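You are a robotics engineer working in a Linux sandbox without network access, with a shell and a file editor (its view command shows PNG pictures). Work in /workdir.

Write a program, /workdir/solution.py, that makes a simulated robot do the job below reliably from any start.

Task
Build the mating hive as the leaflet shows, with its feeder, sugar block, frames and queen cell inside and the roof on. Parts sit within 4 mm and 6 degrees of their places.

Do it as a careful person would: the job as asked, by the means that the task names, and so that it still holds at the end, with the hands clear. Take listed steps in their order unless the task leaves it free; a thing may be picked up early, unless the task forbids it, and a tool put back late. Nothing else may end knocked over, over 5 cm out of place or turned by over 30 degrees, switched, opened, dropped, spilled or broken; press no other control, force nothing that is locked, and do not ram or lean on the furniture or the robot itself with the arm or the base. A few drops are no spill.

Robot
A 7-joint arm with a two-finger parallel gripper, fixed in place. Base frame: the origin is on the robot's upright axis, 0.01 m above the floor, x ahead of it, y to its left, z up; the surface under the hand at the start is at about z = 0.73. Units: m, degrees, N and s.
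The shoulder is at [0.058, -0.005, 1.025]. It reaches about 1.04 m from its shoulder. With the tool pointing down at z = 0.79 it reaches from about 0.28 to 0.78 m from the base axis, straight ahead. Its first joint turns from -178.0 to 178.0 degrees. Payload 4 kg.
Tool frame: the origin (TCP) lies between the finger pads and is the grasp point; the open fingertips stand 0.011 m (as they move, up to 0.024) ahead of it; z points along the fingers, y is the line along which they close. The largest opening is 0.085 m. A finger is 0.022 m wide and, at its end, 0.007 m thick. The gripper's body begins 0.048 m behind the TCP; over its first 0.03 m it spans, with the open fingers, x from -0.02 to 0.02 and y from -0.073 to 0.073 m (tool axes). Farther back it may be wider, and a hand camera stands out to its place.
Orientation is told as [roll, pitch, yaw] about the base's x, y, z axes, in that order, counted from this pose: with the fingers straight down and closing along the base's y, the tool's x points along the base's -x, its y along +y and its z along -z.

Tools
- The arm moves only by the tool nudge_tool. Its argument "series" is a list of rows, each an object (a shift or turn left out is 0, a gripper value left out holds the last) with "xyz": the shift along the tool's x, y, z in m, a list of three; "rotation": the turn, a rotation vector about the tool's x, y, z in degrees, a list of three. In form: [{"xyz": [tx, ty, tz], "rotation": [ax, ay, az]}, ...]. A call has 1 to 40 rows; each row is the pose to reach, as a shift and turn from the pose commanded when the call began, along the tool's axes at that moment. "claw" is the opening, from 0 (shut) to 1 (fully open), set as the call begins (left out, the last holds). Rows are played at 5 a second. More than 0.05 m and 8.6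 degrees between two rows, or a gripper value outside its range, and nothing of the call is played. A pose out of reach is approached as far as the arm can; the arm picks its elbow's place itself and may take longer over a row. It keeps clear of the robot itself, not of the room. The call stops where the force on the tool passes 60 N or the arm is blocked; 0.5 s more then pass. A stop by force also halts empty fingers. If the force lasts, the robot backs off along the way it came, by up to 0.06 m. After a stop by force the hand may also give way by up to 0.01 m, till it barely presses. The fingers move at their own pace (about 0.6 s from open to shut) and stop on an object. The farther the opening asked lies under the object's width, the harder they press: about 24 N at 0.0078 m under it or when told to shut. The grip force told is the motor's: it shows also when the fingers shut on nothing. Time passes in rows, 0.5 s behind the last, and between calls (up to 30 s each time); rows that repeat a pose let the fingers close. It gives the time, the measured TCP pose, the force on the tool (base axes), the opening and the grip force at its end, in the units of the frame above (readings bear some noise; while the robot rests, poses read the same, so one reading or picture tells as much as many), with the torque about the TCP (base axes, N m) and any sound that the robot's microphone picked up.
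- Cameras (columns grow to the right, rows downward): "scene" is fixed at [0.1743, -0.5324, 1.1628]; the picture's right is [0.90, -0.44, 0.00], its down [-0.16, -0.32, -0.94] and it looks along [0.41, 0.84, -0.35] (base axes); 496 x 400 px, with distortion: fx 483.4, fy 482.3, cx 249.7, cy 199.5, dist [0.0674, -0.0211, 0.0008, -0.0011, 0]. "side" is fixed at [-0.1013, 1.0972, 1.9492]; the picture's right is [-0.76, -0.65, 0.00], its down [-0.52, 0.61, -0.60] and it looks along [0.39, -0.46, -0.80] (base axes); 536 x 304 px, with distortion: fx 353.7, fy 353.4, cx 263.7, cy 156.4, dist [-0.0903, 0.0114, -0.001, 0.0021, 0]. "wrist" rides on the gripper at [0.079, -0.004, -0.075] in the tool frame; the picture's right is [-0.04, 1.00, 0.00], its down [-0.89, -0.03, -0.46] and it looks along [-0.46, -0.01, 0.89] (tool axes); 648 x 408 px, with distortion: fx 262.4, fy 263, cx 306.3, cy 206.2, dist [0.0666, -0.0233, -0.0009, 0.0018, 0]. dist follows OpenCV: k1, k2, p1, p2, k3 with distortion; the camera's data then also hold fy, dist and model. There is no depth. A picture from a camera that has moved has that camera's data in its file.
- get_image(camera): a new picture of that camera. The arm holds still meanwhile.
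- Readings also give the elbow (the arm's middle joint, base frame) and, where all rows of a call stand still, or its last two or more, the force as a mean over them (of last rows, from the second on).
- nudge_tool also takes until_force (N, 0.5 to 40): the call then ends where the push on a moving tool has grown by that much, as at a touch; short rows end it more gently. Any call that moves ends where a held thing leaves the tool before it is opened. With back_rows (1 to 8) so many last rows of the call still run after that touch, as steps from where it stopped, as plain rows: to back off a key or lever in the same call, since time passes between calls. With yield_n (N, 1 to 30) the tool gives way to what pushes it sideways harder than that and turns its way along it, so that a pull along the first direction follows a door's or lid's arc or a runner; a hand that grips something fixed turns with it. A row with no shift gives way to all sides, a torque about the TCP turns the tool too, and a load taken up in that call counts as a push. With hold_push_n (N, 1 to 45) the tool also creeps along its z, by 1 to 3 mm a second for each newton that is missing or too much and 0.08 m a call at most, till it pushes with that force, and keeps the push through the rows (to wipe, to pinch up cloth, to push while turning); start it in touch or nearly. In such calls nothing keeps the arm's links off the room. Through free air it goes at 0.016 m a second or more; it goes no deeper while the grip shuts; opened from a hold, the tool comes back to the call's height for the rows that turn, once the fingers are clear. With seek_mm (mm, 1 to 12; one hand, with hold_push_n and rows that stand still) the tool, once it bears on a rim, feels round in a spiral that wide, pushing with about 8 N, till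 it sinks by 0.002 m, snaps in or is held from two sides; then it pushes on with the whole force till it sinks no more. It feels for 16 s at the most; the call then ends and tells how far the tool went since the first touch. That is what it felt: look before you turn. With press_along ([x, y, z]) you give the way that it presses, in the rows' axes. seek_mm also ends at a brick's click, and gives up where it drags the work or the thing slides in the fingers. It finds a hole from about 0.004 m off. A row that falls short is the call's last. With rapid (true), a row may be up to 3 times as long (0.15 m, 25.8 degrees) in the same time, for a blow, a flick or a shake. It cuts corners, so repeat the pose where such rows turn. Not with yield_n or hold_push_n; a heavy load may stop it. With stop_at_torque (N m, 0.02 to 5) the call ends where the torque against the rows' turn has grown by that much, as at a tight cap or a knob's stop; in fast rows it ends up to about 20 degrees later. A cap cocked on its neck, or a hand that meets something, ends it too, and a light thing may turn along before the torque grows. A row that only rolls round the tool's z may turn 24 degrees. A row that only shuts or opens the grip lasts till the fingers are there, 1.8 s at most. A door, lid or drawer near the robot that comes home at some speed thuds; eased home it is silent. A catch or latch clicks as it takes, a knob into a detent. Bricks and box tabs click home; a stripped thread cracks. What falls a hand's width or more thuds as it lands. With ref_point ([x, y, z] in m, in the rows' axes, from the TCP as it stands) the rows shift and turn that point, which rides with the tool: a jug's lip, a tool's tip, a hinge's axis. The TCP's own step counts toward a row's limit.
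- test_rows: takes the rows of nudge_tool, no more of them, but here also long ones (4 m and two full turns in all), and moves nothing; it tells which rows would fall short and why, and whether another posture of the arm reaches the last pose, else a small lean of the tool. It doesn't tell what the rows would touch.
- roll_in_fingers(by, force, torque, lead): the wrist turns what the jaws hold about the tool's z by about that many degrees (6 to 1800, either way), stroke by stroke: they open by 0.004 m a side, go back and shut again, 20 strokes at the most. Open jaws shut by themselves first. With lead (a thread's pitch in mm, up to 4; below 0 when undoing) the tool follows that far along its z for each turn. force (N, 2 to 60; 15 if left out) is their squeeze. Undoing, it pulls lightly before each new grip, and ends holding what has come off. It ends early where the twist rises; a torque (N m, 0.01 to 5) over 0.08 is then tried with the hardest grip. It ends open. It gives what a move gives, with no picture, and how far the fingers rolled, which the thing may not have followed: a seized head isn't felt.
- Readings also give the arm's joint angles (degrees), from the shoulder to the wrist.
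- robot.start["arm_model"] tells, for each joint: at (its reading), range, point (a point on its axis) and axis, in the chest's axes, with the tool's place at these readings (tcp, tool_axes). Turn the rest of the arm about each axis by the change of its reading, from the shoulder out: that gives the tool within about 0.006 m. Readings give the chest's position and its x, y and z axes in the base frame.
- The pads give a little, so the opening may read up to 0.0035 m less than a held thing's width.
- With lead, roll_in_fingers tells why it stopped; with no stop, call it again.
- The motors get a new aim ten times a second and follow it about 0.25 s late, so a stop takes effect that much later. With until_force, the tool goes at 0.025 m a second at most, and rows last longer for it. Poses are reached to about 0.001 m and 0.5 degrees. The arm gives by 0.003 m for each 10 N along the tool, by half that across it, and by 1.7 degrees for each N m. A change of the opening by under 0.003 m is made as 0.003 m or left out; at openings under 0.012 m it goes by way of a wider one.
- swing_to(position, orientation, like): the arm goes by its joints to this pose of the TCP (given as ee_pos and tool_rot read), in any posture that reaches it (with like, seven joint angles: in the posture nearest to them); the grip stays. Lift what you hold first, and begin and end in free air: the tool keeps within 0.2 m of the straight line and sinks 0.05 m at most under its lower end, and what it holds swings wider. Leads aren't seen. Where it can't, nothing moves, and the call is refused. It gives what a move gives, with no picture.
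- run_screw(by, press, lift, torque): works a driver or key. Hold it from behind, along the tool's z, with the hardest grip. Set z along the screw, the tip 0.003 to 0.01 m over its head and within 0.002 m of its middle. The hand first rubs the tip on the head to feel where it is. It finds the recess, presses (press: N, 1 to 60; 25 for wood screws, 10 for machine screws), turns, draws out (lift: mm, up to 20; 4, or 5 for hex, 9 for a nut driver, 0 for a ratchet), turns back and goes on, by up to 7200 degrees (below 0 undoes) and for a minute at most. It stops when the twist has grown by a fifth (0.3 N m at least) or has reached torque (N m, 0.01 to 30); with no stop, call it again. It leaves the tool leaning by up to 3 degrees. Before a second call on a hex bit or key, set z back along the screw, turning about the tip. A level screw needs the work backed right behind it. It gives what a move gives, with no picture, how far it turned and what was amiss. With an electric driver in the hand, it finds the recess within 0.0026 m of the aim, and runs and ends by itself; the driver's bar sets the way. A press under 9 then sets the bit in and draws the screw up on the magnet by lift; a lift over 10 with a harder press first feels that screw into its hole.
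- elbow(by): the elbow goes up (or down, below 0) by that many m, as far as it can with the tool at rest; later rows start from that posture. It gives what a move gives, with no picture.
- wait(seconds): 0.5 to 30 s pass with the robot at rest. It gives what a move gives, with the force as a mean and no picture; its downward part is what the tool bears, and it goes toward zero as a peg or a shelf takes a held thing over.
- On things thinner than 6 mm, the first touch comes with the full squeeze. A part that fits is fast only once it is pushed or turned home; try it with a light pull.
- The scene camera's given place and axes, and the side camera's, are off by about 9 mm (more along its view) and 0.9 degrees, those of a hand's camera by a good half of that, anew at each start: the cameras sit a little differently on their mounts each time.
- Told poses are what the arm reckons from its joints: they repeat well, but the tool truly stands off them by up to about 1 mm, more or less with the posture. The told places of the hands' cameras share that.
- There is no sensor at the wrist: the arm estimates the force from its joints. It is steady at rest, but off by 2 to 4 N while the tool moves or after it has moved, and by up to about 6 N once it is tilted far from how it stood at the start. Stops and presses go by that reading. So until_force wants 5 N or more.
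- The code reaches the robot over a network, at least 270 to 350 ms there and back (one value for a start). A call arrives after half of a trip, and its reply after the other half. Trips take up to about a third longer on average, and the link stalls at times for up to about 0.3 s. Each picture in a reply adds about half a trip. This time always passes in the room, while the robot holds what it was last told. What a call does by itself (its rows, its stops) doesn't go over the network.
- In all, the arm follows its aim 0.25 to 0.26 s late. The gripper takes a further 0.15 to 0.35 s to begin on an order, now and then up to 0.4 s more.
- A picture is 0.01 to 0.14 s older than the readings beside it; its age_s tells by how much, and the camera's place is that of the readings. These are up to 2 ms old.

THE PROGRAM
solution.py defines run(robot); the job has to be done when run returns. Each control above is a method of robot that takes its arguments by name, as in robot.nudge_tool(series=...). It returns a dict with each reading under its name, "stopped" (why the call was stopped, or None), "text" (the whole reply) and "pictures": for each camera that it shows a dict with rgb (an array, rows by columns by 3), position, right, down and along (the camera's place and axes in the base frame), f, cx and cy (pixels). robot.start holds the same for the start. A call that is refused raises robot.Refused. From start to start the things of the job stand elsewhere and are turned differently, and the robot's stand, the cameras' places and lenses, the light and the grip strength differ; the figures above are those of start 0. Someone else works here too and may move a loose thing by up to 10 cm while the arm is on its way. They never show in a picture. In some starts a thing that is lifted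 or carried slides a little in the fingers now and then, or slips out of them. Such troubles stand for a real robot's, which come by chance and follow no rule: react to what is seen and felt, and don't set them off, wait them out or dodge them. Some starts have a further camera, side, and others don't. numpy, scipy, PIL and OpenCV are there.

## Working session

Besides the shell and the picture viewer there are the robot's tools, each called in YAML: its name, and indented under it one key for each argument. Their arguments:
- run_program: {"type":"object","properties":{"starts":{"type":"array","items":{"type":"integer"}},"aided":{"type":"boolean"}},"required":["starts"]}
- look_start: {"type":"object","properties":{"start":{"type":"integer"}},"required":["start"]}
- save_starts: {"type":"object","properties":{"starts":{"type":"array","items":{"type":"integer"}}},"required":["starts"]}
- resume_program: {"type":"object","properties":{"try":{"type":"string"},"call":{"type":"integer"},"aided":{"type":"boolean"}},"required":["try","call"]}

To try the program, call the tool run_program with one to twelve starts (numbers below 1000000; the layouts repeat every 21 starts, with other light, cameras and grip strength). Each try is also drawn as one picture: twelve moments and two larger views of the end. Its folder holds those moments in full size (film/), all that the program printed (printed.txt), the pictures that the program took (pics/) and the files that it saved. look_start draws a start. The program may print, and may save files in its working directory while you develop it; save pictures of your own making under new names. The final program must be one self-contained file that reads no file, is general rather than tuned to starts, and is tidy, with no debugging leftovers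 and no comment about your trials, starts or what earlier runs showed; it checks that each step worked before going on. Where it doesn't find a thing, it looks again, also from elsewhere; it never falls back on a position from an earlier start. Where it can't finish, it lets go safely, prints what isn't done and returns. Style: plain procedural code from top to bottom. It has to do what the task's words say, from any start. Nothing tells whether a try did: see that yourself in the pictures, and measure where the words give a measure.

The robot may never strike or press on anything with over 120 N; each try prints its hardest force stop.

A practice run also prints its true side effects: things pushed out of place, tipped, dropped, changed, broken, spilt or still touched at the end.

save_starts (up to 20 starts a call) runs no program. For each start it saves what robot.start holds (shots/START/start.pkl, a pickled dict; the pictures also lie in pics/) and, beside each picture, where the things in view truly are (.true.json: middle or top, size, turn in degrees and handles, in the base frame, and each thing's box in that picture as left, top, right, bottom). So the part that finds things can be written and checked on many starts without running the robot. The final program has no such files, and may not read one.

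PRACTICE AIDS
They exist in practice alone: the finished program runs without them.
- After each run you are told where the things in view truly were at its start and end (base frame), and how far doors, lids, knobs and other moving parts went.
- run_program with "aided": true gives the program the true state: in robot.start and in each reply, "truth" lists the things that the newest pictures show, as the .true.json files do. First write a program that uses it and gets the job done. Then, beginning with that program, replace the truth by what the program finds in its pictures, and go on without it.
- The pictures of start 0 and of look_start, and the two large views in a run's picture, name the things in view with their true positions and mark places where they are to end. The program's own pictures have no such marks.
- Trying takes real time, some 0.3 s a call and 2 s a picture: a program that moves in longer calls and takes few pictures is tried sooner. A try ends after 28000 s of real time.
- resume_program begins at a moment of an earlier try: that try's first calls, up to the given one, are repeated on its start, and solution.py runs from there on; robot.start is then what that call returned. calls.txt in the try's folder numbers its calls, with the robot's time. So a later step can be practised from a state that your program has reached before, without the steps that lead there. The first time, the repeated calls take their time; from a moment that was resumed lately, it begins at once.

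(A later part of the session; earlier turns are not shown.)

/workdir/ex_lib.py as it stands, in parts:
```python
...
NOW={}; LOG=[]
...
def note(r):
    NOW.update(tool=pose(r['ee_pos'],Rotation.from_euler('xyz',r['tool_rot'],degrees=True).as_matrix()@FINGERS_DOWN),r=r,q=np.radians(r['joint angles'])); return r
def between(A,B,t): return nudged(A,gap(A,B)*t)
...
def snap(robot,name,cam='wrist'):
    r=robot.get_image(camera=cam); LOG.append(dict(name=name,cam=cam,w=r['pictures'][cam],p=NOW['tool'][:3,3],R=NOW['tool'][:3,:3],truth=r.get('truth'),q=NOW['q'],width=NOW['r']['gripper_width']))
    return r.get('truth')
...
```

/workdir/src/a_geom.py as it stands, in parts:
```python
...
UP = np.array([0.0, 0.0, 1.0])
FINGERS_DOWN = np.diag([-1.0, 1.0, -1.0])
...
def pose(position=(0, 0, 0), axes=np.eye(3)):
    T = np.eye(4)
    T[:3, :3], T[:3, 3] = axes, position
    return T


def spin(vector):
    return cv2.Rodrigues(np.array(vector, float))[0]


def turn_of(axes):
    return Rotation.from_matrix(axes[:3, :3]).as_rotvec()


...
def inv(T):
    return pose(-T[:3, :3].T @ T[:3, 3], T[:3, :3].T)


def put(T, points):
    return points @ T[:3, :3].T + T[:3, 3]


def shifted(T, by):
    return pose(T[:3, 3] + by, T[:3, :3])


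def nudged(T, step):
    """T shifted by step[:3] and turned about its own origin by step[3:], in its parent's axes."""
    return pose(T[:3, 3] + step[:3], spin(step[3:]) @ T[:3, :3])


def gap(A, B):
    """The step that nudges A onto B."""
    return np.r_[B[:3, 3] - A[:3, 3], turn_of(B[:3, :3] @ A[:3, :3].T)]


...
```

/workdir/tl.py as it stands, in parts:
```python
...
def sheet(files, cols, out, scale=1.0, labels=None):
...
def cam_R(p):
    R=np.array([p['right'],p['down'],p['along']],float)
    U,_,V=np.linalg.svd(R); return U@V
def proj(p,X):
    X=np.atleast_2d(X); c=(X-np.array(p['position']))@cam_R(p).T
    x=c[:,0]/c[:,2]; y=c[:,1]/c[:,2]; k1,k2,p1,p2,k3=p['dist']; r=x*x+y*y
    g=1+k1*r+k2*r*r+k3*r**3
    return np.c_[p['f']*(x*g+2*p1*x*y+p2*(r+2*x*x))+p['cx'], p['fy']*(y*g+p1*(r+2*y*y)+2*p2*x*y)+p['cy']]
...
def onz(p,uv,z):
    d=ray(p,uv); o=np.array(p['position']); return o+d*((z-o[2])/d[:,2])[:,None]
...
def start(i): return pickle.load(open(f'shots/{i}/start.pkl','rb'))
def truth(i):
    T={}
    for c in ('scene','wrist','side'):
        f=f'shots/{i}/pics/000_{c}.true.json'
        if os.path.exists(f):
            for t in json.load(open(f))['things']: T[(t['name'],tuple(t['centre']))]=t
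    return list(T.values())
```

View /workdir/v/a.png

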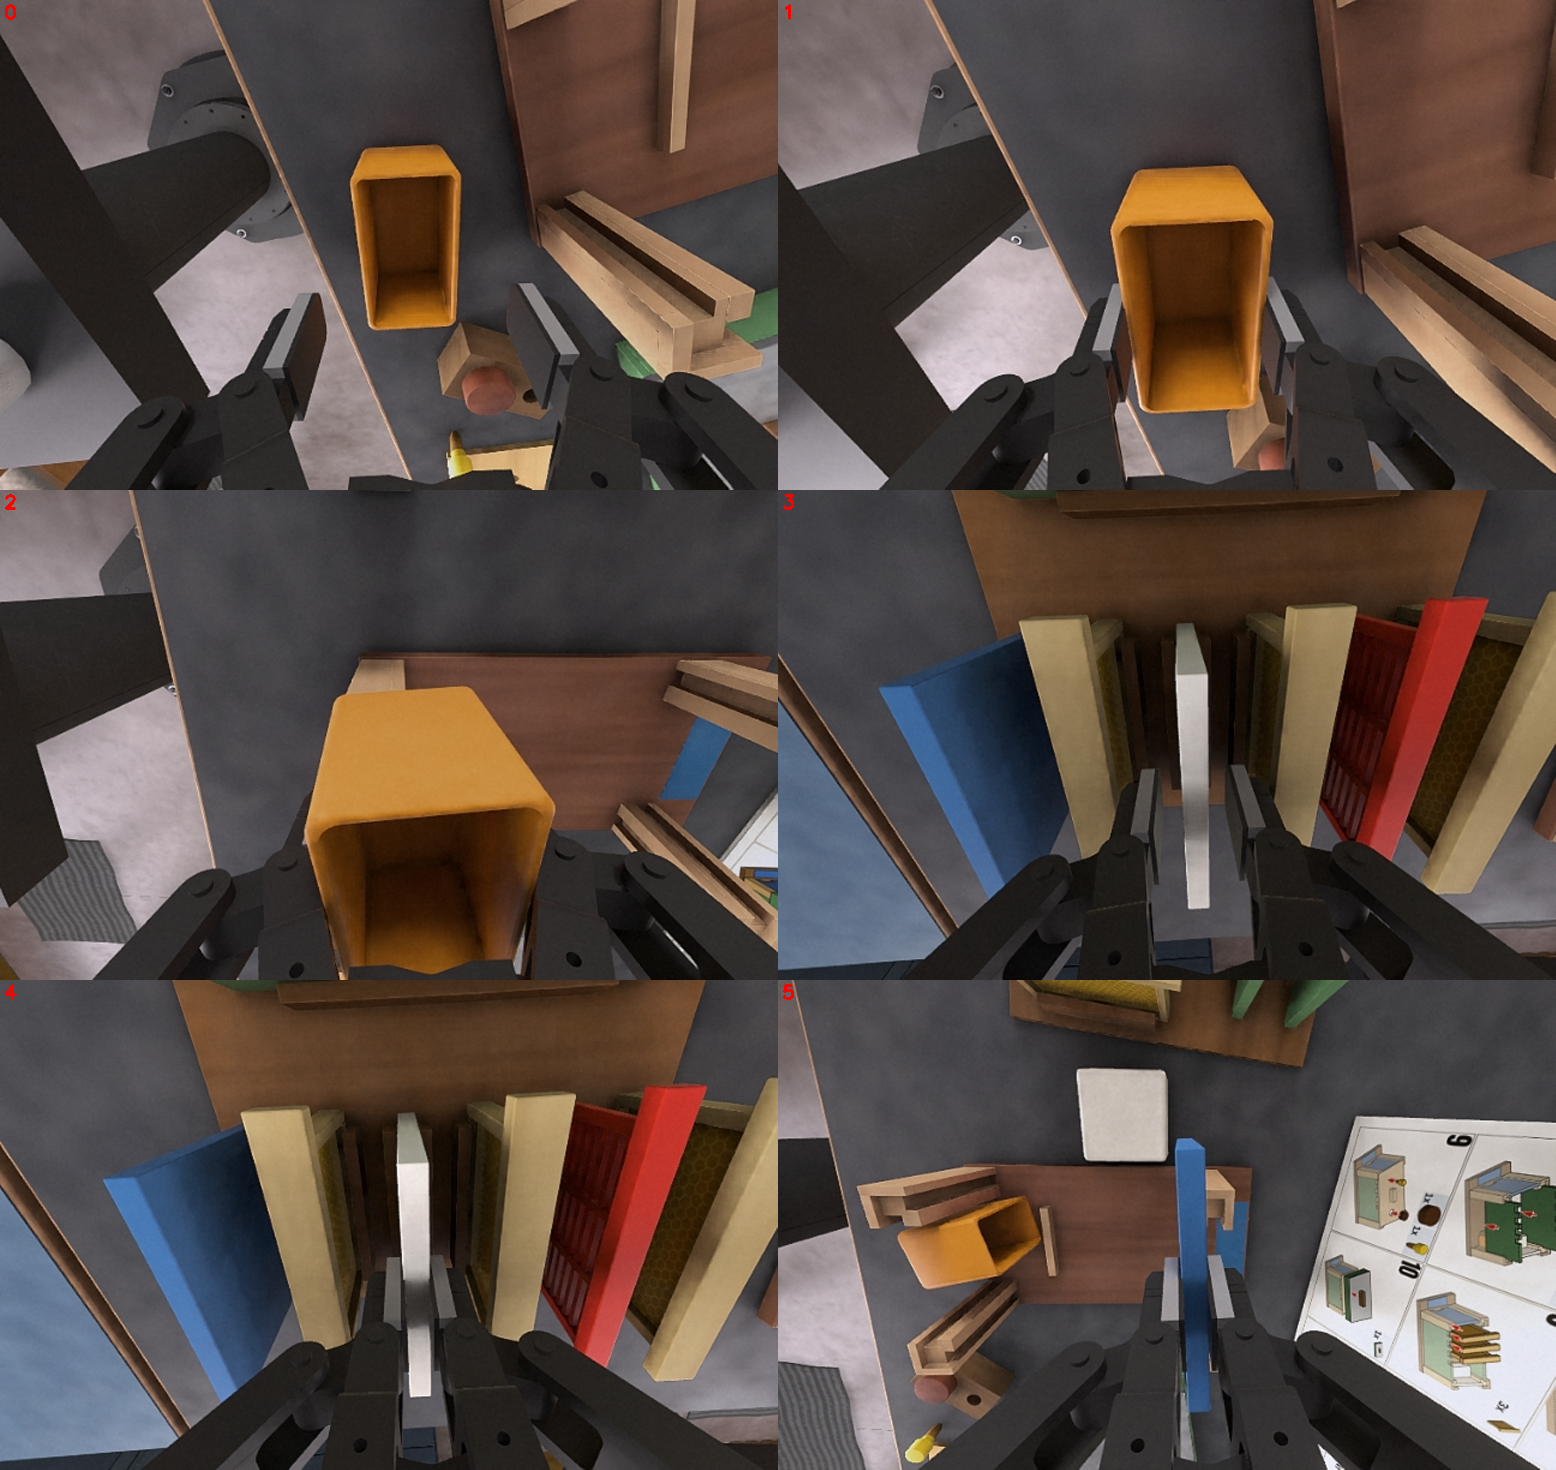

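```bash
cd /workdir; cat > ex2.py <<'E'
AIM={}
def go(robot,P,**kw):
    I=inv(AIM['T']); rows=[]
    for T in P:
        D=I@T; rows.append(dict(xyz=D[:3,3].tolist(),rotation=np.degrees(turn_of(D)).tolist()))
    r=note(robot.nudge_tool(series=rows,**kw)); AIM['T']=P[-1]; return r
def line(robot,T,step=0.03,turn=6):
    A=AIM['T']; g=gap(A,T); n=int(max(1,np.ceil(np.linalg.norm(g[:3])/step),np.ceil(np.degrees(np.linalg.norm(g[3:]))/turn)))
    go(robot,[between(A,T,k/n) for k in range(1,n+1)])
K=np.array([1e3,1e3,1e3,57.3,57.3,57.3])
def rec(tag,T0):
    r=NOW['r']; print('%-8s'%tag,'cmd',gap(T0,AIM['T'])*K,'err',gap(AIM['T'],NOW['tool'])*K,'F',r['wrist_force'],r['moment'])
def run(robot):
    note(robot.start); AIM['T']=NOW['tool']; print(robot.start['text'][-300:])
    T=pose([0.58,0.1,0.97],spin([0,0,1.57])@FINGERS_DOWN); line(robot,T); rec('arrive',T); print(NOW['r']['text'])
    for k in range(3): go(robot,[T]); rec('zero',T)
    go(robot,[T]*8); rec('zero8',T)
    for ax,st in ((0,2e-4),(1,2e-4),(5,0.0015)):
        for k in list(range(1,7))+list(range(5,-4,-1))+[0]:
            go(robot,[nudged(T,np.eye(6)[ax]*st*k)]); rec('ax%d'%ax,T)
    for k in range(3):
        line(robot,shifted(T,UP*0.03),step=0.01); rec('up',T); line(robot,T,step=0.01); rec('down',T)
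    for k in range(2):
        line(robot,shifted(T,UP*0.02),step=0.01)
        for j in range(3,-1,-1): line(robot,shifted(T,UP*0.005*j),step=0.001); rec('slow',T)
    for k in range(4):
        line(robot,nudged(T,np.random.randn(6)*[.01,.01,.01,.03,.03,.03])); line(robot,T); rec('back',T)
        go(robot,[nudged(T,np.array([1,1,1,6,6,6])*0.0015*(1-j/10)*np.cos(j*np.pi+np.arange(6)*0)) for j in range(11)]); rec('dither',T)
E
cat src/a_geom.py ex_lib.py ex2.py > solution.py
```

```text
(no output)
```

run_program:
  starts: [14]
  aided: true

```text
start 14: the program ran to its end; ended at 105 s after 81 calls; force stops 0; side effects: none; picture: runs/008_start14/film.png
truly, at the start (base frame, m): hive floor middle [0.617, -0.24, 0.801], turned 169.0 degrees; notched hive wall middle [0.721, -0.005, 0.797], turned 80.0 degrees; notched hive wall middle [0.767, -0.001, 0.797], turned 79.0 degrees; entrance wall middle [0.634, 0.127, 0.797], turned 79.0 degrees; end wall middle [0.619, 0.048, 0.797], turned 79.0 degrees; comb frame middle [0.626, 0.087, 0.791], turned 79.0 degrees; comb frame middle [0.611, 0.009, 0.791], turned 79.0 degrees; comb frame middle [0.596, -0.07, 0.791], turned 79.0 degrees; queen excluder middle [0.604, -0.031, 0.791], turned 79.0 degrees; hive feeder middle [0.41, 0.008, 0.768], turned 42.0 degrees; sugar block middle [0.413, -0.109, 0.775], turned 76.0 degrees; inner cover middle [0.493, -0.524, 0.75], turned -91.0 degrees; queen cell middle [0.379, -0.2, 0.76], turned 73.0 degrees; feed hole bung middle [0.434, -0.232, 0.777], turned 70.0 degrees; hive roof middle [0.684, -0.532, 0.772], turned 80.0 degrees; plug block middle [0.437, -0.214, 0.756], turned -99.0 degrees
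truly, at the end (base frame, m): hive floor middle [0.617, -0.24, 0.801], turned 169.0 degrees; notched hive wall middle [0.721, -0.005, 0.797], turned 80.0 degrees; notched hive wall middle [0.767, -0.001, 0.797], turned 79.0 degrees; entrance wall middle [0.634, 0.127, 0.797], turned 79.0 degrees; end wall middle [0.619, 0.048, 0.797], turned 79.0 degrees; comb frame middle [0.626, 0.087, 0.791], turned 79.0 degrees; comb frame middle [0.611, 0.009, 0.791], turned 79.0 degrees; comb frame middle [0.596, -0.07, 0.791], turned 79.0 degrees; queen excluder middle [0.604, -0.031, 0.791], turned 79.0 degrees; hive feeder middle [0.41, 0.008, 0.768], turned 42.0 degrees; sugar block middle [0.413, -0.109, 0.775], turned 76.0 degrees; inner cover middle [0.493, -0.524, 0.75], turned -91.0 degrees; queen cell middle [0.379, -0.2, 0.76], turned 73.0 degrees; feed hole bung middle [0.434, -0.232, 0.777], turned 70.0 degrees; hive roof middle [0.684, -0.532, 0.772], turned 80.0 degrees; hive parts stand middle [0.664, 0.019, 0.754], turned -101.0 degrees
-0.2  -0.15] F [2.0, 0.0, -0.7] [-0.08, 0.4, -0.07]
down     cmd [0. 0. 0. 0. 0. 0.] err [-0.4  -0.2   0.1  -0.1  -0.1  -0.05] F [0.5, 0.3, -0.4] [-0.2, 0.17, -0.02]
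up       cmd [ 0.  0. 30.  0.  0.  0.] err [-0.3   0.1   0.4  -0.1  -0.2  -0.15] F [0.8, 1.1, 0.8] [-0.21, 0.2, -0.11]
down     cmd [0. 0. 0. 0. 0. 0.] err [-0.1  -0.4   0.2  -0.1  -0.1  -0.05] F [1.8, 1.1, 0.4] [-0.23, 0.31, 0.06]
up       cmd [ 0.  0. 30.  0.  0.  0.] err [-0.2  -0.3   0.5  -0.1  -0.2  -0.15] F [2.4, -1.4, -1.2] [0.07, 0.49, 0.13]
down     cmd [0. 0. 0. 0. 0. 0.] err [-0.5   0.4   0.1  -0.1  -0.1  -0.05] F [0.8, -0.4, 0.9] [0.06, 0.33, 0.07]
slow     cmd [ 0.  0. 15.  0.  0.  0.] err [-0.4   0.    0.8  -0.1  -0.1  -0.05] F [0.7, -0.4, -0.3] [-0.06, 0.2, 0.08]
slow     cmd [ 0.  0. 10.  0.  0.  0.] err [ 0.   -0.3  -0.3  -0.1  -0.1  -0.05] F [2.2, 1.2, 1.2] [-0.25, 0.36, 0.01]
slow     cmd [0. 0. 5. 0. 0. 0.] err [-0.1  -0.2   0.4  -0.1  -0.1  -0.15] F [1.5, -0.5, 1.3] [0.01, 0.25, 0.01]
slow     cmd [0. 0. 0. 0. 0. 0.] err [ 0.1  -0.3  -0.1  -0.1  -0.1  -0.15] F [1.9, -0.4, 0.4] [-0.03, 0.31, -0.09]
slow     cmd [ 0.  0. 15.  0.  0.  0.] err [-0.3  -0.3   0.1  -0.1  -0.1  -0.05] F [1.6, -0.1, 1.8] [-0.12, 0.32, -0.02]
slow     cmd [ 0.  0. 10.  0.  0.  0.] err [ 0.   -0.5  -0.2  -0.1  -0.1  -0.05] F [1.2, -0.3, 1.2] [0.02, 0.29, -0.1]
slow     cmd [0. 0. 5. 0. 0. 0.] err [-0.3  -0.4   0.6  -0.1  -0.1  -0.05] F [0.5, 0.8, 1.0] [-0.12, 0.17, -0.02]
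slow     cmd [0. 0. 0. 0. 0. 0.] err [ 0.1  -0.5   0.4  -0.1  -0.1  -0.15] F [2.1, -0.8, -1.5] [0.12, 0.42, -0.03]
back     cmd [ 0.  0.  0.  0. -0.  0.] err [-0.3  -0.3   0.8   0.2   0.    0.15] F [1.0, 0.7, 0.7] [-0.05, 0.4, -0.01]
dither   cmd [0. 0. 0. 0. 0. 0.] err [ 0.2  -0.1   0.6   0.1   0.1   0.15] F [0.3, -0.4, 0.4] [0.02, 0.13, 0.02]
back     cmd [ 0.  0.  0.  0. -0. -0.] err [-0.1   0.6  -0.2  -0.1   0.1   0.15] F [1.4, 0.3, 0.4] [-0.05, 0.33, -0.04]
dither   cmd [0. 0. 0. 0. 0. 0.] err [-0.3   0.2   0.2  -0.1  -0.1   0.15] F [1.1, 1.0, -0.2] [-0.23, 0.35, 0.05]
back     cmd [ 0.  0.  0.  0. -0.  0.] err [-0.1  -0.4   0.   -0.1  -0.1   0.05] F [2.9, 1.0, -0.1] [-0.21, 0.6, 0.02]
dither   cmd [0. 0. 0. 0. 0. 0.] err [-0.1  -0.2   0.3   0.2   0.1   0.05] F [2.8, -1.1, 1.1] [0.09, 0.54, -0.11]
back     cmd [ 0.  0.  0.  0. -0.  0.] err [-0.3  -0.4  -0.2   0.1   0.1  -0.05] F [1.9, -0.1, 0.6] [-0.05, 0.32, -0.01]
dither   cmd [0. 0. 0. 0. 0. 0.] err [ 0.2  -0.1   0.2   0.2  -0.1   0.05] F [2.4, 0.8, 1.2] [-0.11, 0.44, 0.11]
```

```bash
cd /workdir; cut -c1-170 runs/008_start14/printed.txt | head -90
```

```text
0, 0.0, -0.1]
wrist_force: [0.0, 0.0, 0.0]
moment: [0.0, 0.0, 0.0]
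gripper_width: 0.0851
grasp_force: 0.0
joint angles: [13.8, 13.8, 39.1, 87.3, -8.8, 81.9, -154.4]
elbow: [0.163, 0.0181, 1.4321]
chest position: [0.0001, 0.0001, 1.0249]
chest axes: [[1.0, 0.0, 0.0], [0.0, 1.0, 0.0], [0.0, 0.0, 1.0]]
arrive   cmd [ 0. -0.  0.  0.  0.  0.] err [ 0.3   0.7  -0.1  -0.2  -0.1   0.05] F [1.4, 0.0, 0.4] [-0.06, 0.27, 0.03]
t: 3.9
ee_pos: [0.5803, 0.1007, 0.9699]
tool_rot: [-0.1, 0.2, 90.0]
wrist_force: [1.4, 0.0, 0.4]
moment: [-0.06, 0.27, 0.03]
gripper_width: 0.0851
grasp_force: 0.1
joint angles: [18.9, 33.4, 14.0, 75.2, -7.8, 72.4, -94.8]
elbow: [0.2819, 0.0701, 1.375]
joints allow a turn about the tool's z of: [110.0, -310.0]
chest position: [0.0001, 0.0001, 1.0249]
chest axes: [[1.0, 0.0, 0.0], [0.0, 1.0, 0.0], [0.0, 0.0, 1.0]]
zero     cmd [0. 0. 0. 0. 0. 0.] err [ 0.2   0.3   0.3  -0.1  -0.1  -0.05] F [1.2, -0.4, 0.2] [0.0, 0.23, 0.02]
zero     cmd [0. 0. 0. 0. 0. 0.] err [ 0.2   0.3   0.2  -0.1  -0.1  -0.05] F [1.2, -0.4, 0.2] [-0.01, 0.22, 0.03]
zero     cmd [0. 0. 0. 0. 0. 0.] err [ 0.2   0.2   0.2  -0.1  -0.1  -0.05] F [1.1, -0.4, 0.1] [0.0, 0.22, 0.03]
zero8    cmd [0. 0. 0. 0. 0. 0.] err [ 0.2   0.3   0.2  -0.1  -0.1  -0.05] F [1.2, -0.4, 0.1] [0.0, 0.22, 0.02]
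ax0      cmd [0.2 0.  0.  0.  0.  0. ] err [ 0.    0.3   0.2  -0.1  -0.1  -0.05] F [1.2, -0.4, 0.2] [0.0, 0.23, 0.03]
ax0      cmd [0.4 0.  0.  0.  0.  0. ] err [-0.2   0.3   0.2  -0.1  -0.1  -0.05] F [1.2, -0.4, 0.1] [0.0, 0.22, 0.02]
ax0      cmd [0.6 0.  0.  0.  0.  0. ] err [-0.4   0.3   0.2  -0.1  -0.1  -0.05] F [1.2, -0.4, 0.2] [0.0, 0.23, 0.02]
ax0      cmd [0.8 0.  0.  0.  0.  0. ] err [ 0.    0.5   0.3  -0.1  -0.1  -0.05] F [1.7, -0.4, 0.1] [0.0, 0.33, -0.03]
ax0      cmd [1. 0. 0. 0. 0. 0.] err [-0.1   0.5   0.3  -0.1  -0.1  -0.05] F [1.6, -0.3, 0.1] [-0.01, 0.32, -0.03]
ax0      cmd [1.2 0.  0.  0.  0.  0. ] err [-0.3   0.5   0.4  -0.1  -0.1  -0.05] F [1.6, -0.3, 0.1] [-0.01, 0.33, -0.02]
ax0      cmd [1. 0. 0. 0. 0. 0.] err [-0.1   0.5   0.4  -0.1  -0.1  -0.05] F [1.6, -0.3, 0.1] [0.01, 0.32, -0.02]
ax0      cmd [0.8 0.  0.  0.  0.  0. ] err [ 0.1   0.5   0.4  -0.1  -0.1  -0.05] F [1.6, -0.3, 0.1] [0.0, 0.32, -0.03]
ax0      cmd [0.6 0.  0.  0.  0.  0. ] err [ 0.3   0.5   0.4  -0.1  -0.1  -0.05] F [1.6, -0.3, 0.1] [0.0, 0.32, -0.04]
ax0      cmd [0.4 0.  0.  0.  0.  0. ] err [-0.3   0.    0.2  -0.1  -0.1  -0.05] F [2.2, -1.2, 1.3] [0.15, 0.41, 0.03]
ax0      cmd [0.2 0.  0.  0.  0.  0. ] err [-0.2   0.    0.1  -0.1  -0.1  -0.05] F [2.2, -1.3, 1.2] [0.16, 0.4, 0.02]
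ax0      cmd [0. 0. 0. 0. 0. 0.] err [ 0.    0.    0.2  -0.1  -0.1  -0.05] F [2.2, -1.3, 1.3] [0.17, 0.41, 0.03]
ax0      cmd [-0.2  0.   0.   0.   0.   0. ] err [ 0.2   0.    0.2  -0.1  -0.1  -0.05] F [2.2, -1.2, 1.3] [0.16, 0.41, 0.03]
ax0      cmd [-0.4  0.   0.   0.   0.   0. ] err [ 0.4   0.    0.2  -0.1  -0.1  -0.05] F [2.2, -1.3, 1.2] [0.16, 0.4, 0.02]
ax0      cmd [-0.6  0.   0.   0.   0.   0. ] err [ 0.1  -0.1   0.5  -0.1  -0.2  -0.05] F [2.4, 0.8, 0.8] [-0.13, 0.44, 0.02]
ax0      cmd [0. 0. 0. 0. 0. 0.] err [-0.5  -0.1   0.1  -0.1  -0.1  -0.05] F [2.3, 0.7, 0.7] [-0.13, 0.43, 0.03]
ax1      cmd [0.  0.2 0.  0.  0.  0. ] err [-0.5  -0.3   0.2  -0.1  -0.1  -0.05] F [2.2, 0.7, 0.7] [-0.13, 0.42, 0.02]
ax1      cmd [0.  0.4 0.  0.  0.  0. ] err [-0.5  -0.5   0.1  -0.1  -0.1  -0.05] F [2.2, 0.6, 0.7] [-0.12, 0.42, 0.03]
ax1      cmd [0.  0.6 0.  0.  0.  0. ] err [-0.5  -0.7   0.1  -0.1  -0.1  -0.05] F [2.3, 0.7, 0.7] [-0.12, 0.43, 0.02]
ax1      cmd [0.  0.8 0.  0.  0.  0. ] err [-0.1   0.4   0.   -0.1  -0.1  -0.05] F [0.9, -0.3, 0.8] [-0.02, 0.24, 0.07]
ax1      cmd [0. 1. 0. 0. 0. 0.] err [-0.1   0.1   0.2  -0.1  -0.1  -0.05] F [0.9, -0.2, 0.8] [-0.03, 0.24, 0.08]
ax1      cmd [0.  1.2 0.  0.  0.  0. ] err [-0.1  -0.1   0.1  -0.1  -0.1  -0.05] F [0.8, -0.2, 0.8] [-0.03, 0.25, 0.07]
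ax1      cmd [0. 1. 0. 0. 0. 0.] err [-0.1   0.1   0.1  -0.1  -0.1  -0.05] F [0.9, -0.2, 0.8] [-0.03, 0.26, 0.07]
ax1      cmd [0.  0.8 0.  0.  0.  0. ] err [-0.1   0.3   0.1  -0.1  -0.1  -0.05] F [0.8, -0.2, 0.8] [-0.03, 0.25, 0.06]
ax1      cmd [0.  0.6 0.  0.  0.  0. ] err [-0.1   0.5   0.1  -0.1  -0.1  -0.05] F [0.9, -0.2, 0.7] [-0.03, 0.26, 0.07]
ax1      cmd [0.  0.4 0.  0.  0.  0. ] err [ 0.1  -0.3   0.2  -0.1  -0.1  -0.15] F [0.4, 1.0, -0.7] [-0.19, 0.19, 0.07]
ax1      cmd [0.  0.2 0.  0.  0.  0. ] err [ 0.1  -0.    0.2  -0.1  -0.1  -0.05] F [0.4, 1.0, -0.8] [-0.2, 0.2, 0.06]
ax1      cmd [0. 0. 0. 0. 0. 0.] err [ 0.    0.2   0.1  -0.1  -0.1  -0.05] F [0.4, 1.0, -0.8] [-0.19, 0.19, 0.07]
ax1      cmd [ 0.  -0.2  0.   0.   0.   0. ] err [ 0.    0.4   0.2  -0.1  -0.1  -0.05] F [0.5, 1.0, -0.7] [-0.2, 0.2, 0.07]
ax1      cmd [ 0.  -0.4  0.   0.   0.   0. ] err [ 0.    0.6   0.2  -0.1  -0.1  -0.05] F [0.5, 1.0, -0.7] [-0.2, 0.2, 0.07]
ax1      cmd [ 0.  -0.6  0.   0.   0.   0. ] err [-0.4  -0.5   0.3  -0.1  -0.1  -0.15] F [0.7, -0.3, 0.4] [-0.03, 0.23, 0.05]
ax1      cmd [0. 0. 0. 0. 0. 0.] err [ 0.1   0.    0.4  -0.1  -0.1  -0.05] F [2.2, 0.8, 1.0] [-0.17, 0.43, 0.06]
ax5      cmd [0.   0.   0.   0.   0.   0.09] err [ 0.1  -0.1   0.5  -0.1  -0.1  -0.14] F [2.2, 0.8, 0.9] [-0.17, 0.44, 0.06]
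ax5      cmd [0.   0.   0.   0.   0.   0.17] err [ 0.1  -0.1   0.5  -0.1  -0.1  -0.23] F [2.2, 0.8, 0.9] [-0.17, 0.44, 0.06]
ax5      cmd [0.   0.   0.   0.   0.   0.26] err [ 0.1  -0.2   0.5  -0.1  -0.1   0.09] F [1.4, 0.5, 0.1] [-0.11, 0.33, 0.04]
ax5      cmd [0.   0.   0.   0.   0.   0.34] err [ 0.1 -0.2  0.5 -0.1 -0.1  0. ] F [1.5, 0.5, 0.1] [-0.11, 0.34, 0.04]
ax5      cmd [0.   0.   0.   0.   0.   0.43] err [ 0.1  -0.1   0.5  -0.1  -0.1   0.02] F [1.4, 0.6, 0.1] [-0.12, 0.34, 0.04]
ax5      cmd [0.   0.   0.   0.   0.   0.52] err [ 0.1  -0.1   0.5  -0.1  -0.1  -0.07] F [1.5, 0.6, 0.1] [-0.12, 0.34, 0.04]
ax5      cmd [0.   0.   0.   0.   0.   0.43] err [ 0.1  -0.2   0.5  -0.1  -0.1   0.02] F [1.4, 0.7, 0.1] [-0.15, 0.33, 0.03]
ax5      cmd [0.   0.   0.   0.   0.   0.34] err [ 0.1 -0.2  0.5 -0.1 -0.1  0.1] F [1.4, 0.6, 0.1] [-0.13, 0.33, 0.04]
ax5      cmd [0.   0.   0.   0.   0.   0.26] err [ 0.1  -0.1   0.5  -0.1  -0.1   0.19] F [1.5, 0.6, 0.1] [-0.13, 0.33, 0.03]
ax5      cmd [0.   0.   0.   0.   0.   0.17] err [ 0.1  -0.1   0.5  -0.1  -0.1   0.27] F [1.5, 0.6, 0.1] [-0.13, 0.33, 0.03]
ax5      cmd [0.   0.   0.   0.   0.   0.09] err [ 0.1  -0.2   0.5  -0.1  -0.1   0.36] F [1.5, 0.6, 0.1] [-0.12, 0.34, 0.03]
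ax5      cmd [0. 0. 0. 0. 0. 0.] err [ 0.1  -0.1   0.5  -0.1  -0.1  -0.05] F [1.1, 0.3, 0.7] [-0.09, 0.27, 0.02]
ax5      cmd [ 0.    0.    0.    0.    0.   -0.09] err [ 0.1  -0.2   0.5  -0.1  -0.1   0.03] F [1.1, 0.3, 0.6] [-0.1, 0.26, 0.03]
ax5      cmd [ 0.    0.    0.    0.    0.   -0.17] err [ 0.1  -0.2   0.5  -0.1  -0.1   0.12] F [1.1, 0.3, 0.6] [-0.1, 0.26, 0.03]
ax5      cmd [ 0.    0.    0.    0.    0.   -0.26] err [ 0.1 -0.2  0.5 -0.1 -0.1  0.2] F [1.1, 0.2, 0.6] [-0.08, 0.25, 0.02]
ax5      cmd [0. 0. 0. 0. 0. 0.] err [ 0.1  -0.2   0.5  -0.1  -0.1  -0.05] F [1.1, 0.4, 0.6] [-0.1, 0.25, 0.03]
up       cmd [ 0.  0. 30.  0.  0.  0.] err [-0.3   0.    0.8  -0.1  -0.2  -0.15] F [2.0, 0.0, -0.7] [-0.08, 0.4, -0.07]
down     cmd [0. 0. 0. 0. 0. 0.] err [-0.4  -0.2   0.1  -0.1  -0.1  -0.05] F [0.5, 0.3, -0.4] [-0.2, 0.17, -0.02]
up       cmd [ 0.  0. 30.  0.  0.  0.] err [-0.3   0.1   0.4  -0.1  -0.2  -0.15] F [0.8, 1.1, 0.8] [-0.21, 0.2, -0.11]
down     cmd [0. 0. 0. 0. 0. 0.] err [-0.1  -0.4   0.2  -0.1  -0.1  -0.05] F [1.8, 1.1, 0.4] [-0.23, 0.31, 0.06]
up       cmd [ 0.  0. 30.  0.  0.  0.] err [-0.2  -0.3   0.5  -0.1  -0.2  -0.15] F [2.4, -1.4, -1.2] [0.07, 0.49, 0.13]
down     cmd [0. 0. 0. 0. 0. 0.] err [-0.5   0.4   0.1  -0.1  -0.1  -0.05] F [0.8, -0.4, 0.9] [0.06, 0.33, 0.07]
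slow     cmd [ 0.  0. 15.  0.  0.  0.] err [-0.4   0.    0.8  -0.1  -0.1  -0.05] F [0.7, -0.4, -0.3] [-0.06, 0.2, 0.08]
slow     cmd [ 0.  0. 10.  0.  0.  0.] err [ 0.   -0.3  -0.3  -0.1  -0.1  -0.05] F [2.2, 1.2, 1.2] [-0.25, 0.36, 0.01]
slow     cmd [0. 0. 5. 0. 0. 0.] err [-0.1  -0.2   0.4  -0.1  -0.1  -0.15] F [1.5, -0.5, 1.3] [0.01, 0.25, 0.01]
slow     cmd [0. 0. 0. 0. 0. 0.] err [ 0.1  -0.3  -0.1  -0.1  -0.1  -0.15] F [1.9, -0.4, 0.4] [-0.03, 0.31, -0.09]
slow     cmd [ 0.  0. 15.  0.  0.  0.] err [-0.3  -0.3   0.1  -0.1  -0.1  -0.05] F [1.6, -0.1, 1.8] [-0.12, 0.32, -0.02]
slow     cmd [ 0.  0. 10.  0.  0.  0.] err [ 0.   -0.5  -0.2  -0.1  -0.1  -0.05] F [1.2, -0.3, 1.2] [0.02, 0.29, -0.1]
slow     cmd [0. 0. 5. 0. 0. 0.] err [-0.3  -0.4   0.6  -0.1  -0.1  -0.05] F [0.5, 0.8, 1.0] [-0.12, 0.17, -0.02]
slow     cmd [0. 0. 0. 0. 0. 0.] err [ 0.1  -0.5   0.4  -0.1  -0.1  -0.15] F [2.1, -0.8, -1.5] [0.12, 0.42, -0.03]
back     cmd [ 0.  0.  0.  0. -0.  0.] err [-0.3  -0.3   0.8   0.2   0.    0.15] F [1.0, 0.7, 0.7] [-0.05, 0.4, -0.01]
dither   cmd [0. 0. 0. 0. 0. 0.] err [ 0.2  -0.1   0.6   0.1   0.1   0.15] F [0.3, -0.4, 0.4] [0.02, 0.13, 0.02]
```

```bash
cd /workdir; python - <<'E'
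import pickle,tl,numpy as np,cv2
exec(open('src/a_geom.py').read())
ims=[]
for s in (0,3,8,14,22,27,31,36):
    st=tl.start(s); p=st['pictures']['scene']; T=pose(st['ee_pos'],Rotation.from_euler('xyz',st['tool_rot'],degrees=True).as_matrix()@FINGERS_DOWN)
    w=st['pictures']['wrist']; c=put(inv(T),np.array(w['position'])); Rw=T[:3,:3].T@tl.cam_R(w).T
    uv=tl.proj(p,put(T,np.array([[0.03,0,-0.08]])))[0]
    I=cv2.resize(np.clip(p['rgb'][:,:,::-1]*1.5,0,255).astype(np.uint8),None,fx=3,fy=3,interpolation=cv2.INTER_CUBIC)
    for q in ([0,0,0],[0,0,-0.1],c,c+Rw[:,0]*0.02,c-Rw[:,0]*0.02,c-Rw[:,2]*0.025):
        u=tl.proj(p,put(T,np.array([q])))[0]*3; cv2.circle(I,tuple(u.astype(int)),2,(0,0,255),-1)
    I=cv2.copyMakeBorder(I,600,600,600,600,0); x,y=(uv*3+600).astype(int); ims.append(I[max(y-200,0):y+200,x-190:x+190]); print(s,uv.round(),(c*1e3).round(),w['rgb'].shape)
tl.sheet(ims,4,'v/a.png')
E
```

```text
0 [265.  82.] [ 79.  -3. -75.] (408, 648, 3)
3 [11. 68.] [ 80.   6. -82.] (408, 648, 3)
8 [289.  73.] [ 77.  -3. -81.] (408, 648, 3)
14 [276.  66.] [ 85.  -6. -81.] (408, 648, 3)
22 [233. 116.] [ 82.  -5. -75.] (408, 648, 3)
27 [310.  84.] [ 81.   2. -76.] (408, 648, 3)
31 [345.  96.] [ 78.   5. -81.] (408, 648, 3)
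36 [61. 62.] [ 84.  -1. -80.] (408, 648, 3)
```

View /workdir/v/a.png

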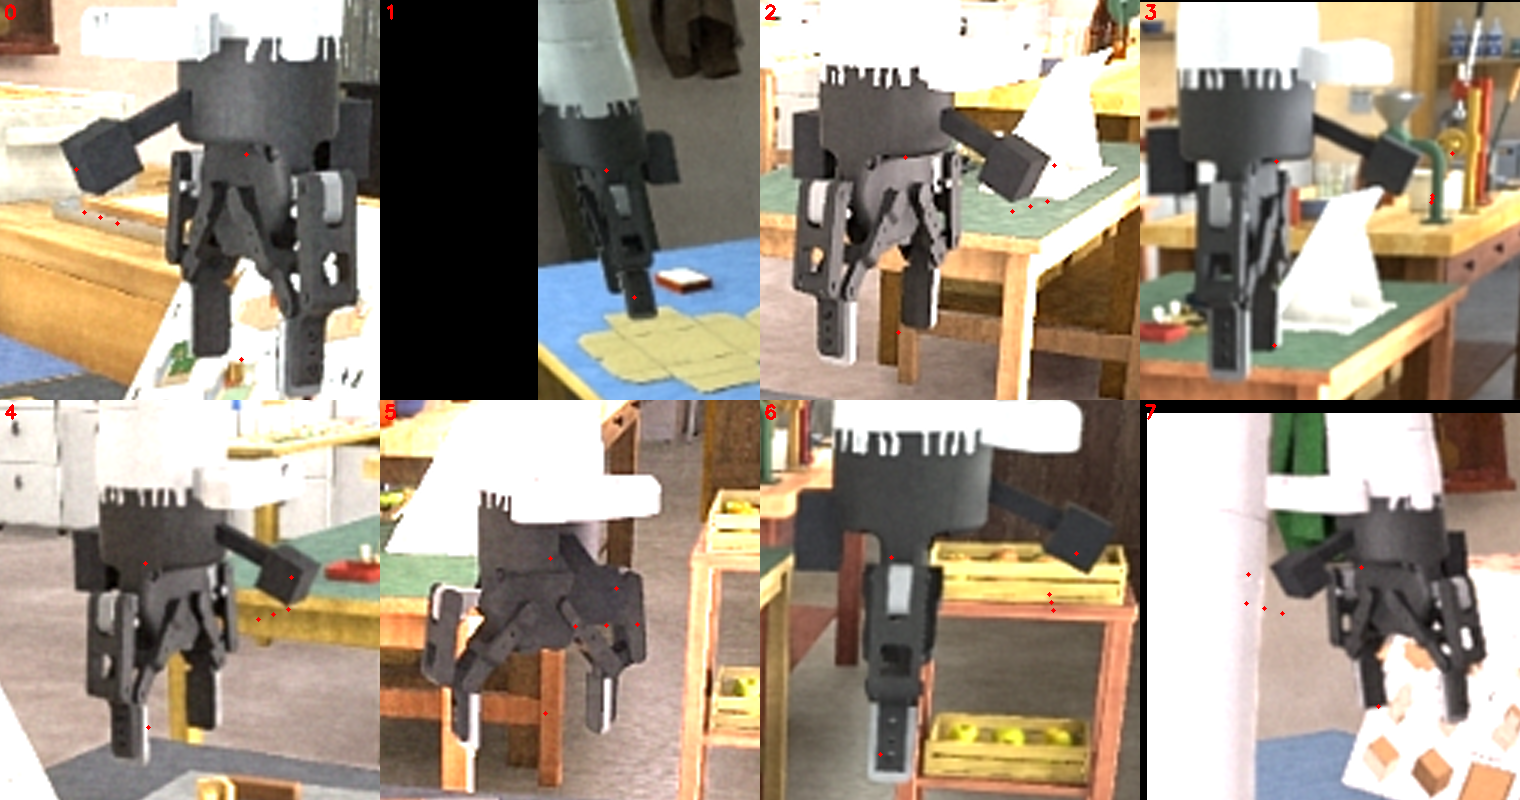

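```bash
cd /workdir; grep -h "stopped in" runs/007_start8/printed.txt | sed 's/.*stopped in/stopped in/' | sort | uniq | cut -c1-500; grep -rh "out of reach" runs/*/printed.txt | head -3 | cut -c1-600; python - <<'E'
import tl,numpy as np
for s in range(21):
    st=tl.start(s); p=st['pictures']['scene']; c=tl.onz(p,[[p['cx'],p['cy']]],0.8)[0]
    T=tl.truth(s)+(tl.truth(s+21) if s<20 else []); A=np.array([t['centre'] for t in T]); az=np.degrees(np.arctan2(A[:,1],A[:,0]-0.06)); r=np.hypot(A[:,1],A[:,0]-0.06)
    print(s,'scene',np.round(p['position'],2),c.round(2),round(np.degrees(np.arctan2(c[1],c[0]-0.06))),'az',az.min().round(),az.max().round(),'r',r.min().round(2),r.max().round(2),'ee',st['ee_pos'],'side' in st['pictures'])
E
```

```text
stopped in row 10: the force on the tool passed its limit at 74 N (the readings are from after the stop); the commanded pose is now the measured one 
stopped in row 21: the force on the tool changed by as much as was asked; the commanded pose now lies on the row's line, as far along as the tool got
stopped in row 21: the force on the tool changed by as much as was asked; the commanded pose now lies on the row's line, as far along as the tool got 
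stopped in row 2: the force on the tool passed its limit at 84 N (the readings are from after the stop); the commanded pose is now the measured one 
stopped in row 3: the force on the tool changed by as much as was asked; the commanded pose now lies on the row's line, as far along as the tool got
stopped in row 3: the force on the tool changed by as much as was asked; the commanded pose now lies on the row's line, as far along as the tool got 
stopped in row 4: the held thing left the tool; the commanded pose is now the measured one 
stopped in row 9: the force on the tool changed by as much as was asked; the commanded pose now lies on the row's line, as far along as the tool got 
out of reach, approached as far as the arm can: row 3 (row 3: joint 4, 7 at its end (1 is at the shoulder); short by 0.024 m and 0.0 degrees)
out of reach, approached as far as the arm can: row 1 (row 1: joint 4, 7 at its end (1 is at the shoulder); short by 0.027 m and 0.0 degrees)
out of reach, approached as far as the arm can: row 1 (row 1: joint 4, 7 at its end (1 is at the shoulder); short by 0.036 m and 0.0 degrees)
0 scene [ 0.17 -0.53  1.16] [0.6  0.33 0.8 ] 31 az -4.0 65.0 r 0.34 0.87 ee [0.5353, 0.0932, 0.9952] True
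1 scene [-0.35  0.91  1.26] [ 0.84 -0.21  0.8 ] -15 az -37.0 33.0 r 0.34 0.76 ee [0.4135, 0.1206, 1.0063] True
2 scene [0.1  0.63 1.31] [ 0.65 -0.17  0.8 ] -16 az -44.0 28.0 r 0.38 0.77 ee [0.4955, 0.0058, 1.0814] True
3 scene [ 0.11 -0.81  1.31] [0.62 0.02 0.8 ] 2 az -36.0 45.0 r 0.38 0.72 ee [0.2571, 0.3813, 1.0244] True
4 scene [ 0.15 -0.84  1.3 ] [0.67 0.08 0.8 ] 7 az -29.0 48.0 r 0.38 0.76 ee [0.3474, -0.2336, 1.0918] True
5 scene [0.13 0.81 1.11] [ 0.86 -0.17  0.8 ] -12 az -28.0 36.0 r 0.54 0.92 ee [0.4222, 0.182, 1.0848] True
6 scene [-0.47  0.5   1.32] [0.44 0.46 0.8 ] 50 az 11.0 91.0 r 0.35 0.81 ee [0.3591, 0.2604, 1.0775] True
7 scene [-0.24 -0.67  1.12] [ 0.82 -0.04  0.8 ] -3 az -49.0 27.0 r 0.38 0.81 ee [0.5224, 0.1497, 0.9917] True
8 scene [0.03 0.86 1.28] [0.57 0.09 0.8 ] 10 az -34.0 50.0 r 0.35 0.78 ee [0.4141, 0.1998, 1.063] True
9 scene [0.33 0.77 1.3 ] [ 0.61 -0.    0.8 ] 0 az -34.0 41.0 r 0.43 0.81 ee [0.4588, 0.1252, 1.0652] True
10 scene [0.33 1.61 1.4 ] [ 0.65 -0.29  0.8 ] -27 az -38.0 30.0 r 0.44 0.89 ee [0.459, -0.0282, 1.042] True
11 scene [0.02 0.71 1.25] [0.76 0.05 0.8 ] 5 az -30.0 44.0 r 0.43 0.84 ee [0.4819, 0.0227, 1.0335] True
12 scene [0.12 0.99 1.23] [0.55 0.06 0.8 ] 7 az -23.0 53.0 r 0.38 0.76 ee [0.3259, 0.2982, 1.0572] True
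13 scene [-0.18  0.61  1.13] [0.73 0.12 0.8 ] 11 az -30.0 52.0 r 0.42 0.89 ee [0.2356, 0.4101, 1.0865] True
14 scene [0.29 0.67 1.21] [ 0.55 -0.41  0.8 ] -40 az -50.0 12.0 r 0.35 0.82 ee [0.4465, -0.1102, 1.0777] True
15 scene [-0.05  0.91  1.27] [ 0.8  -0.24  0.8 ] -18 az -46.0 24.0 r 0.47 0.81 ee [0.3804, 0.1958, 1.0724] True
16 scene [0.2  0.74 1.17] [ 0.59 -0.14  0.8 ] -15 az -42.0 40.0 r 0.44 0.82 ee [0.3937, 0.2379, 1.109] True
17 scene [0.18 0.61 1.32] [ 0.61 -0.24  0.8 ] -24 az -54.0 22.0 r 0.37 0.74 ee [0.4914, -0.2313, 1.0583] True
18 scene [-0.03 -0.67  1.29] [0.68 0.11 0.8 ] 10 az -26.0 47.0 r 0.36 0.81 ee [0.3413, 0.3079, 1.0107] True
19 scene [0.4  0.77 1.17] [ 0.75 -0.23  0.8 ] -18 az -45.0 25.0 r 0.47 0.83 ee [0.4456, 0.1143, 1.0283] True
20 scene [-0.3  -0.69  1.35] [ 0.65 -0.26  0.8 ] -23 az -55.0 17.0 r 0.4 0.85 ee [0.4253, 0.1735, 1.0589] True
```

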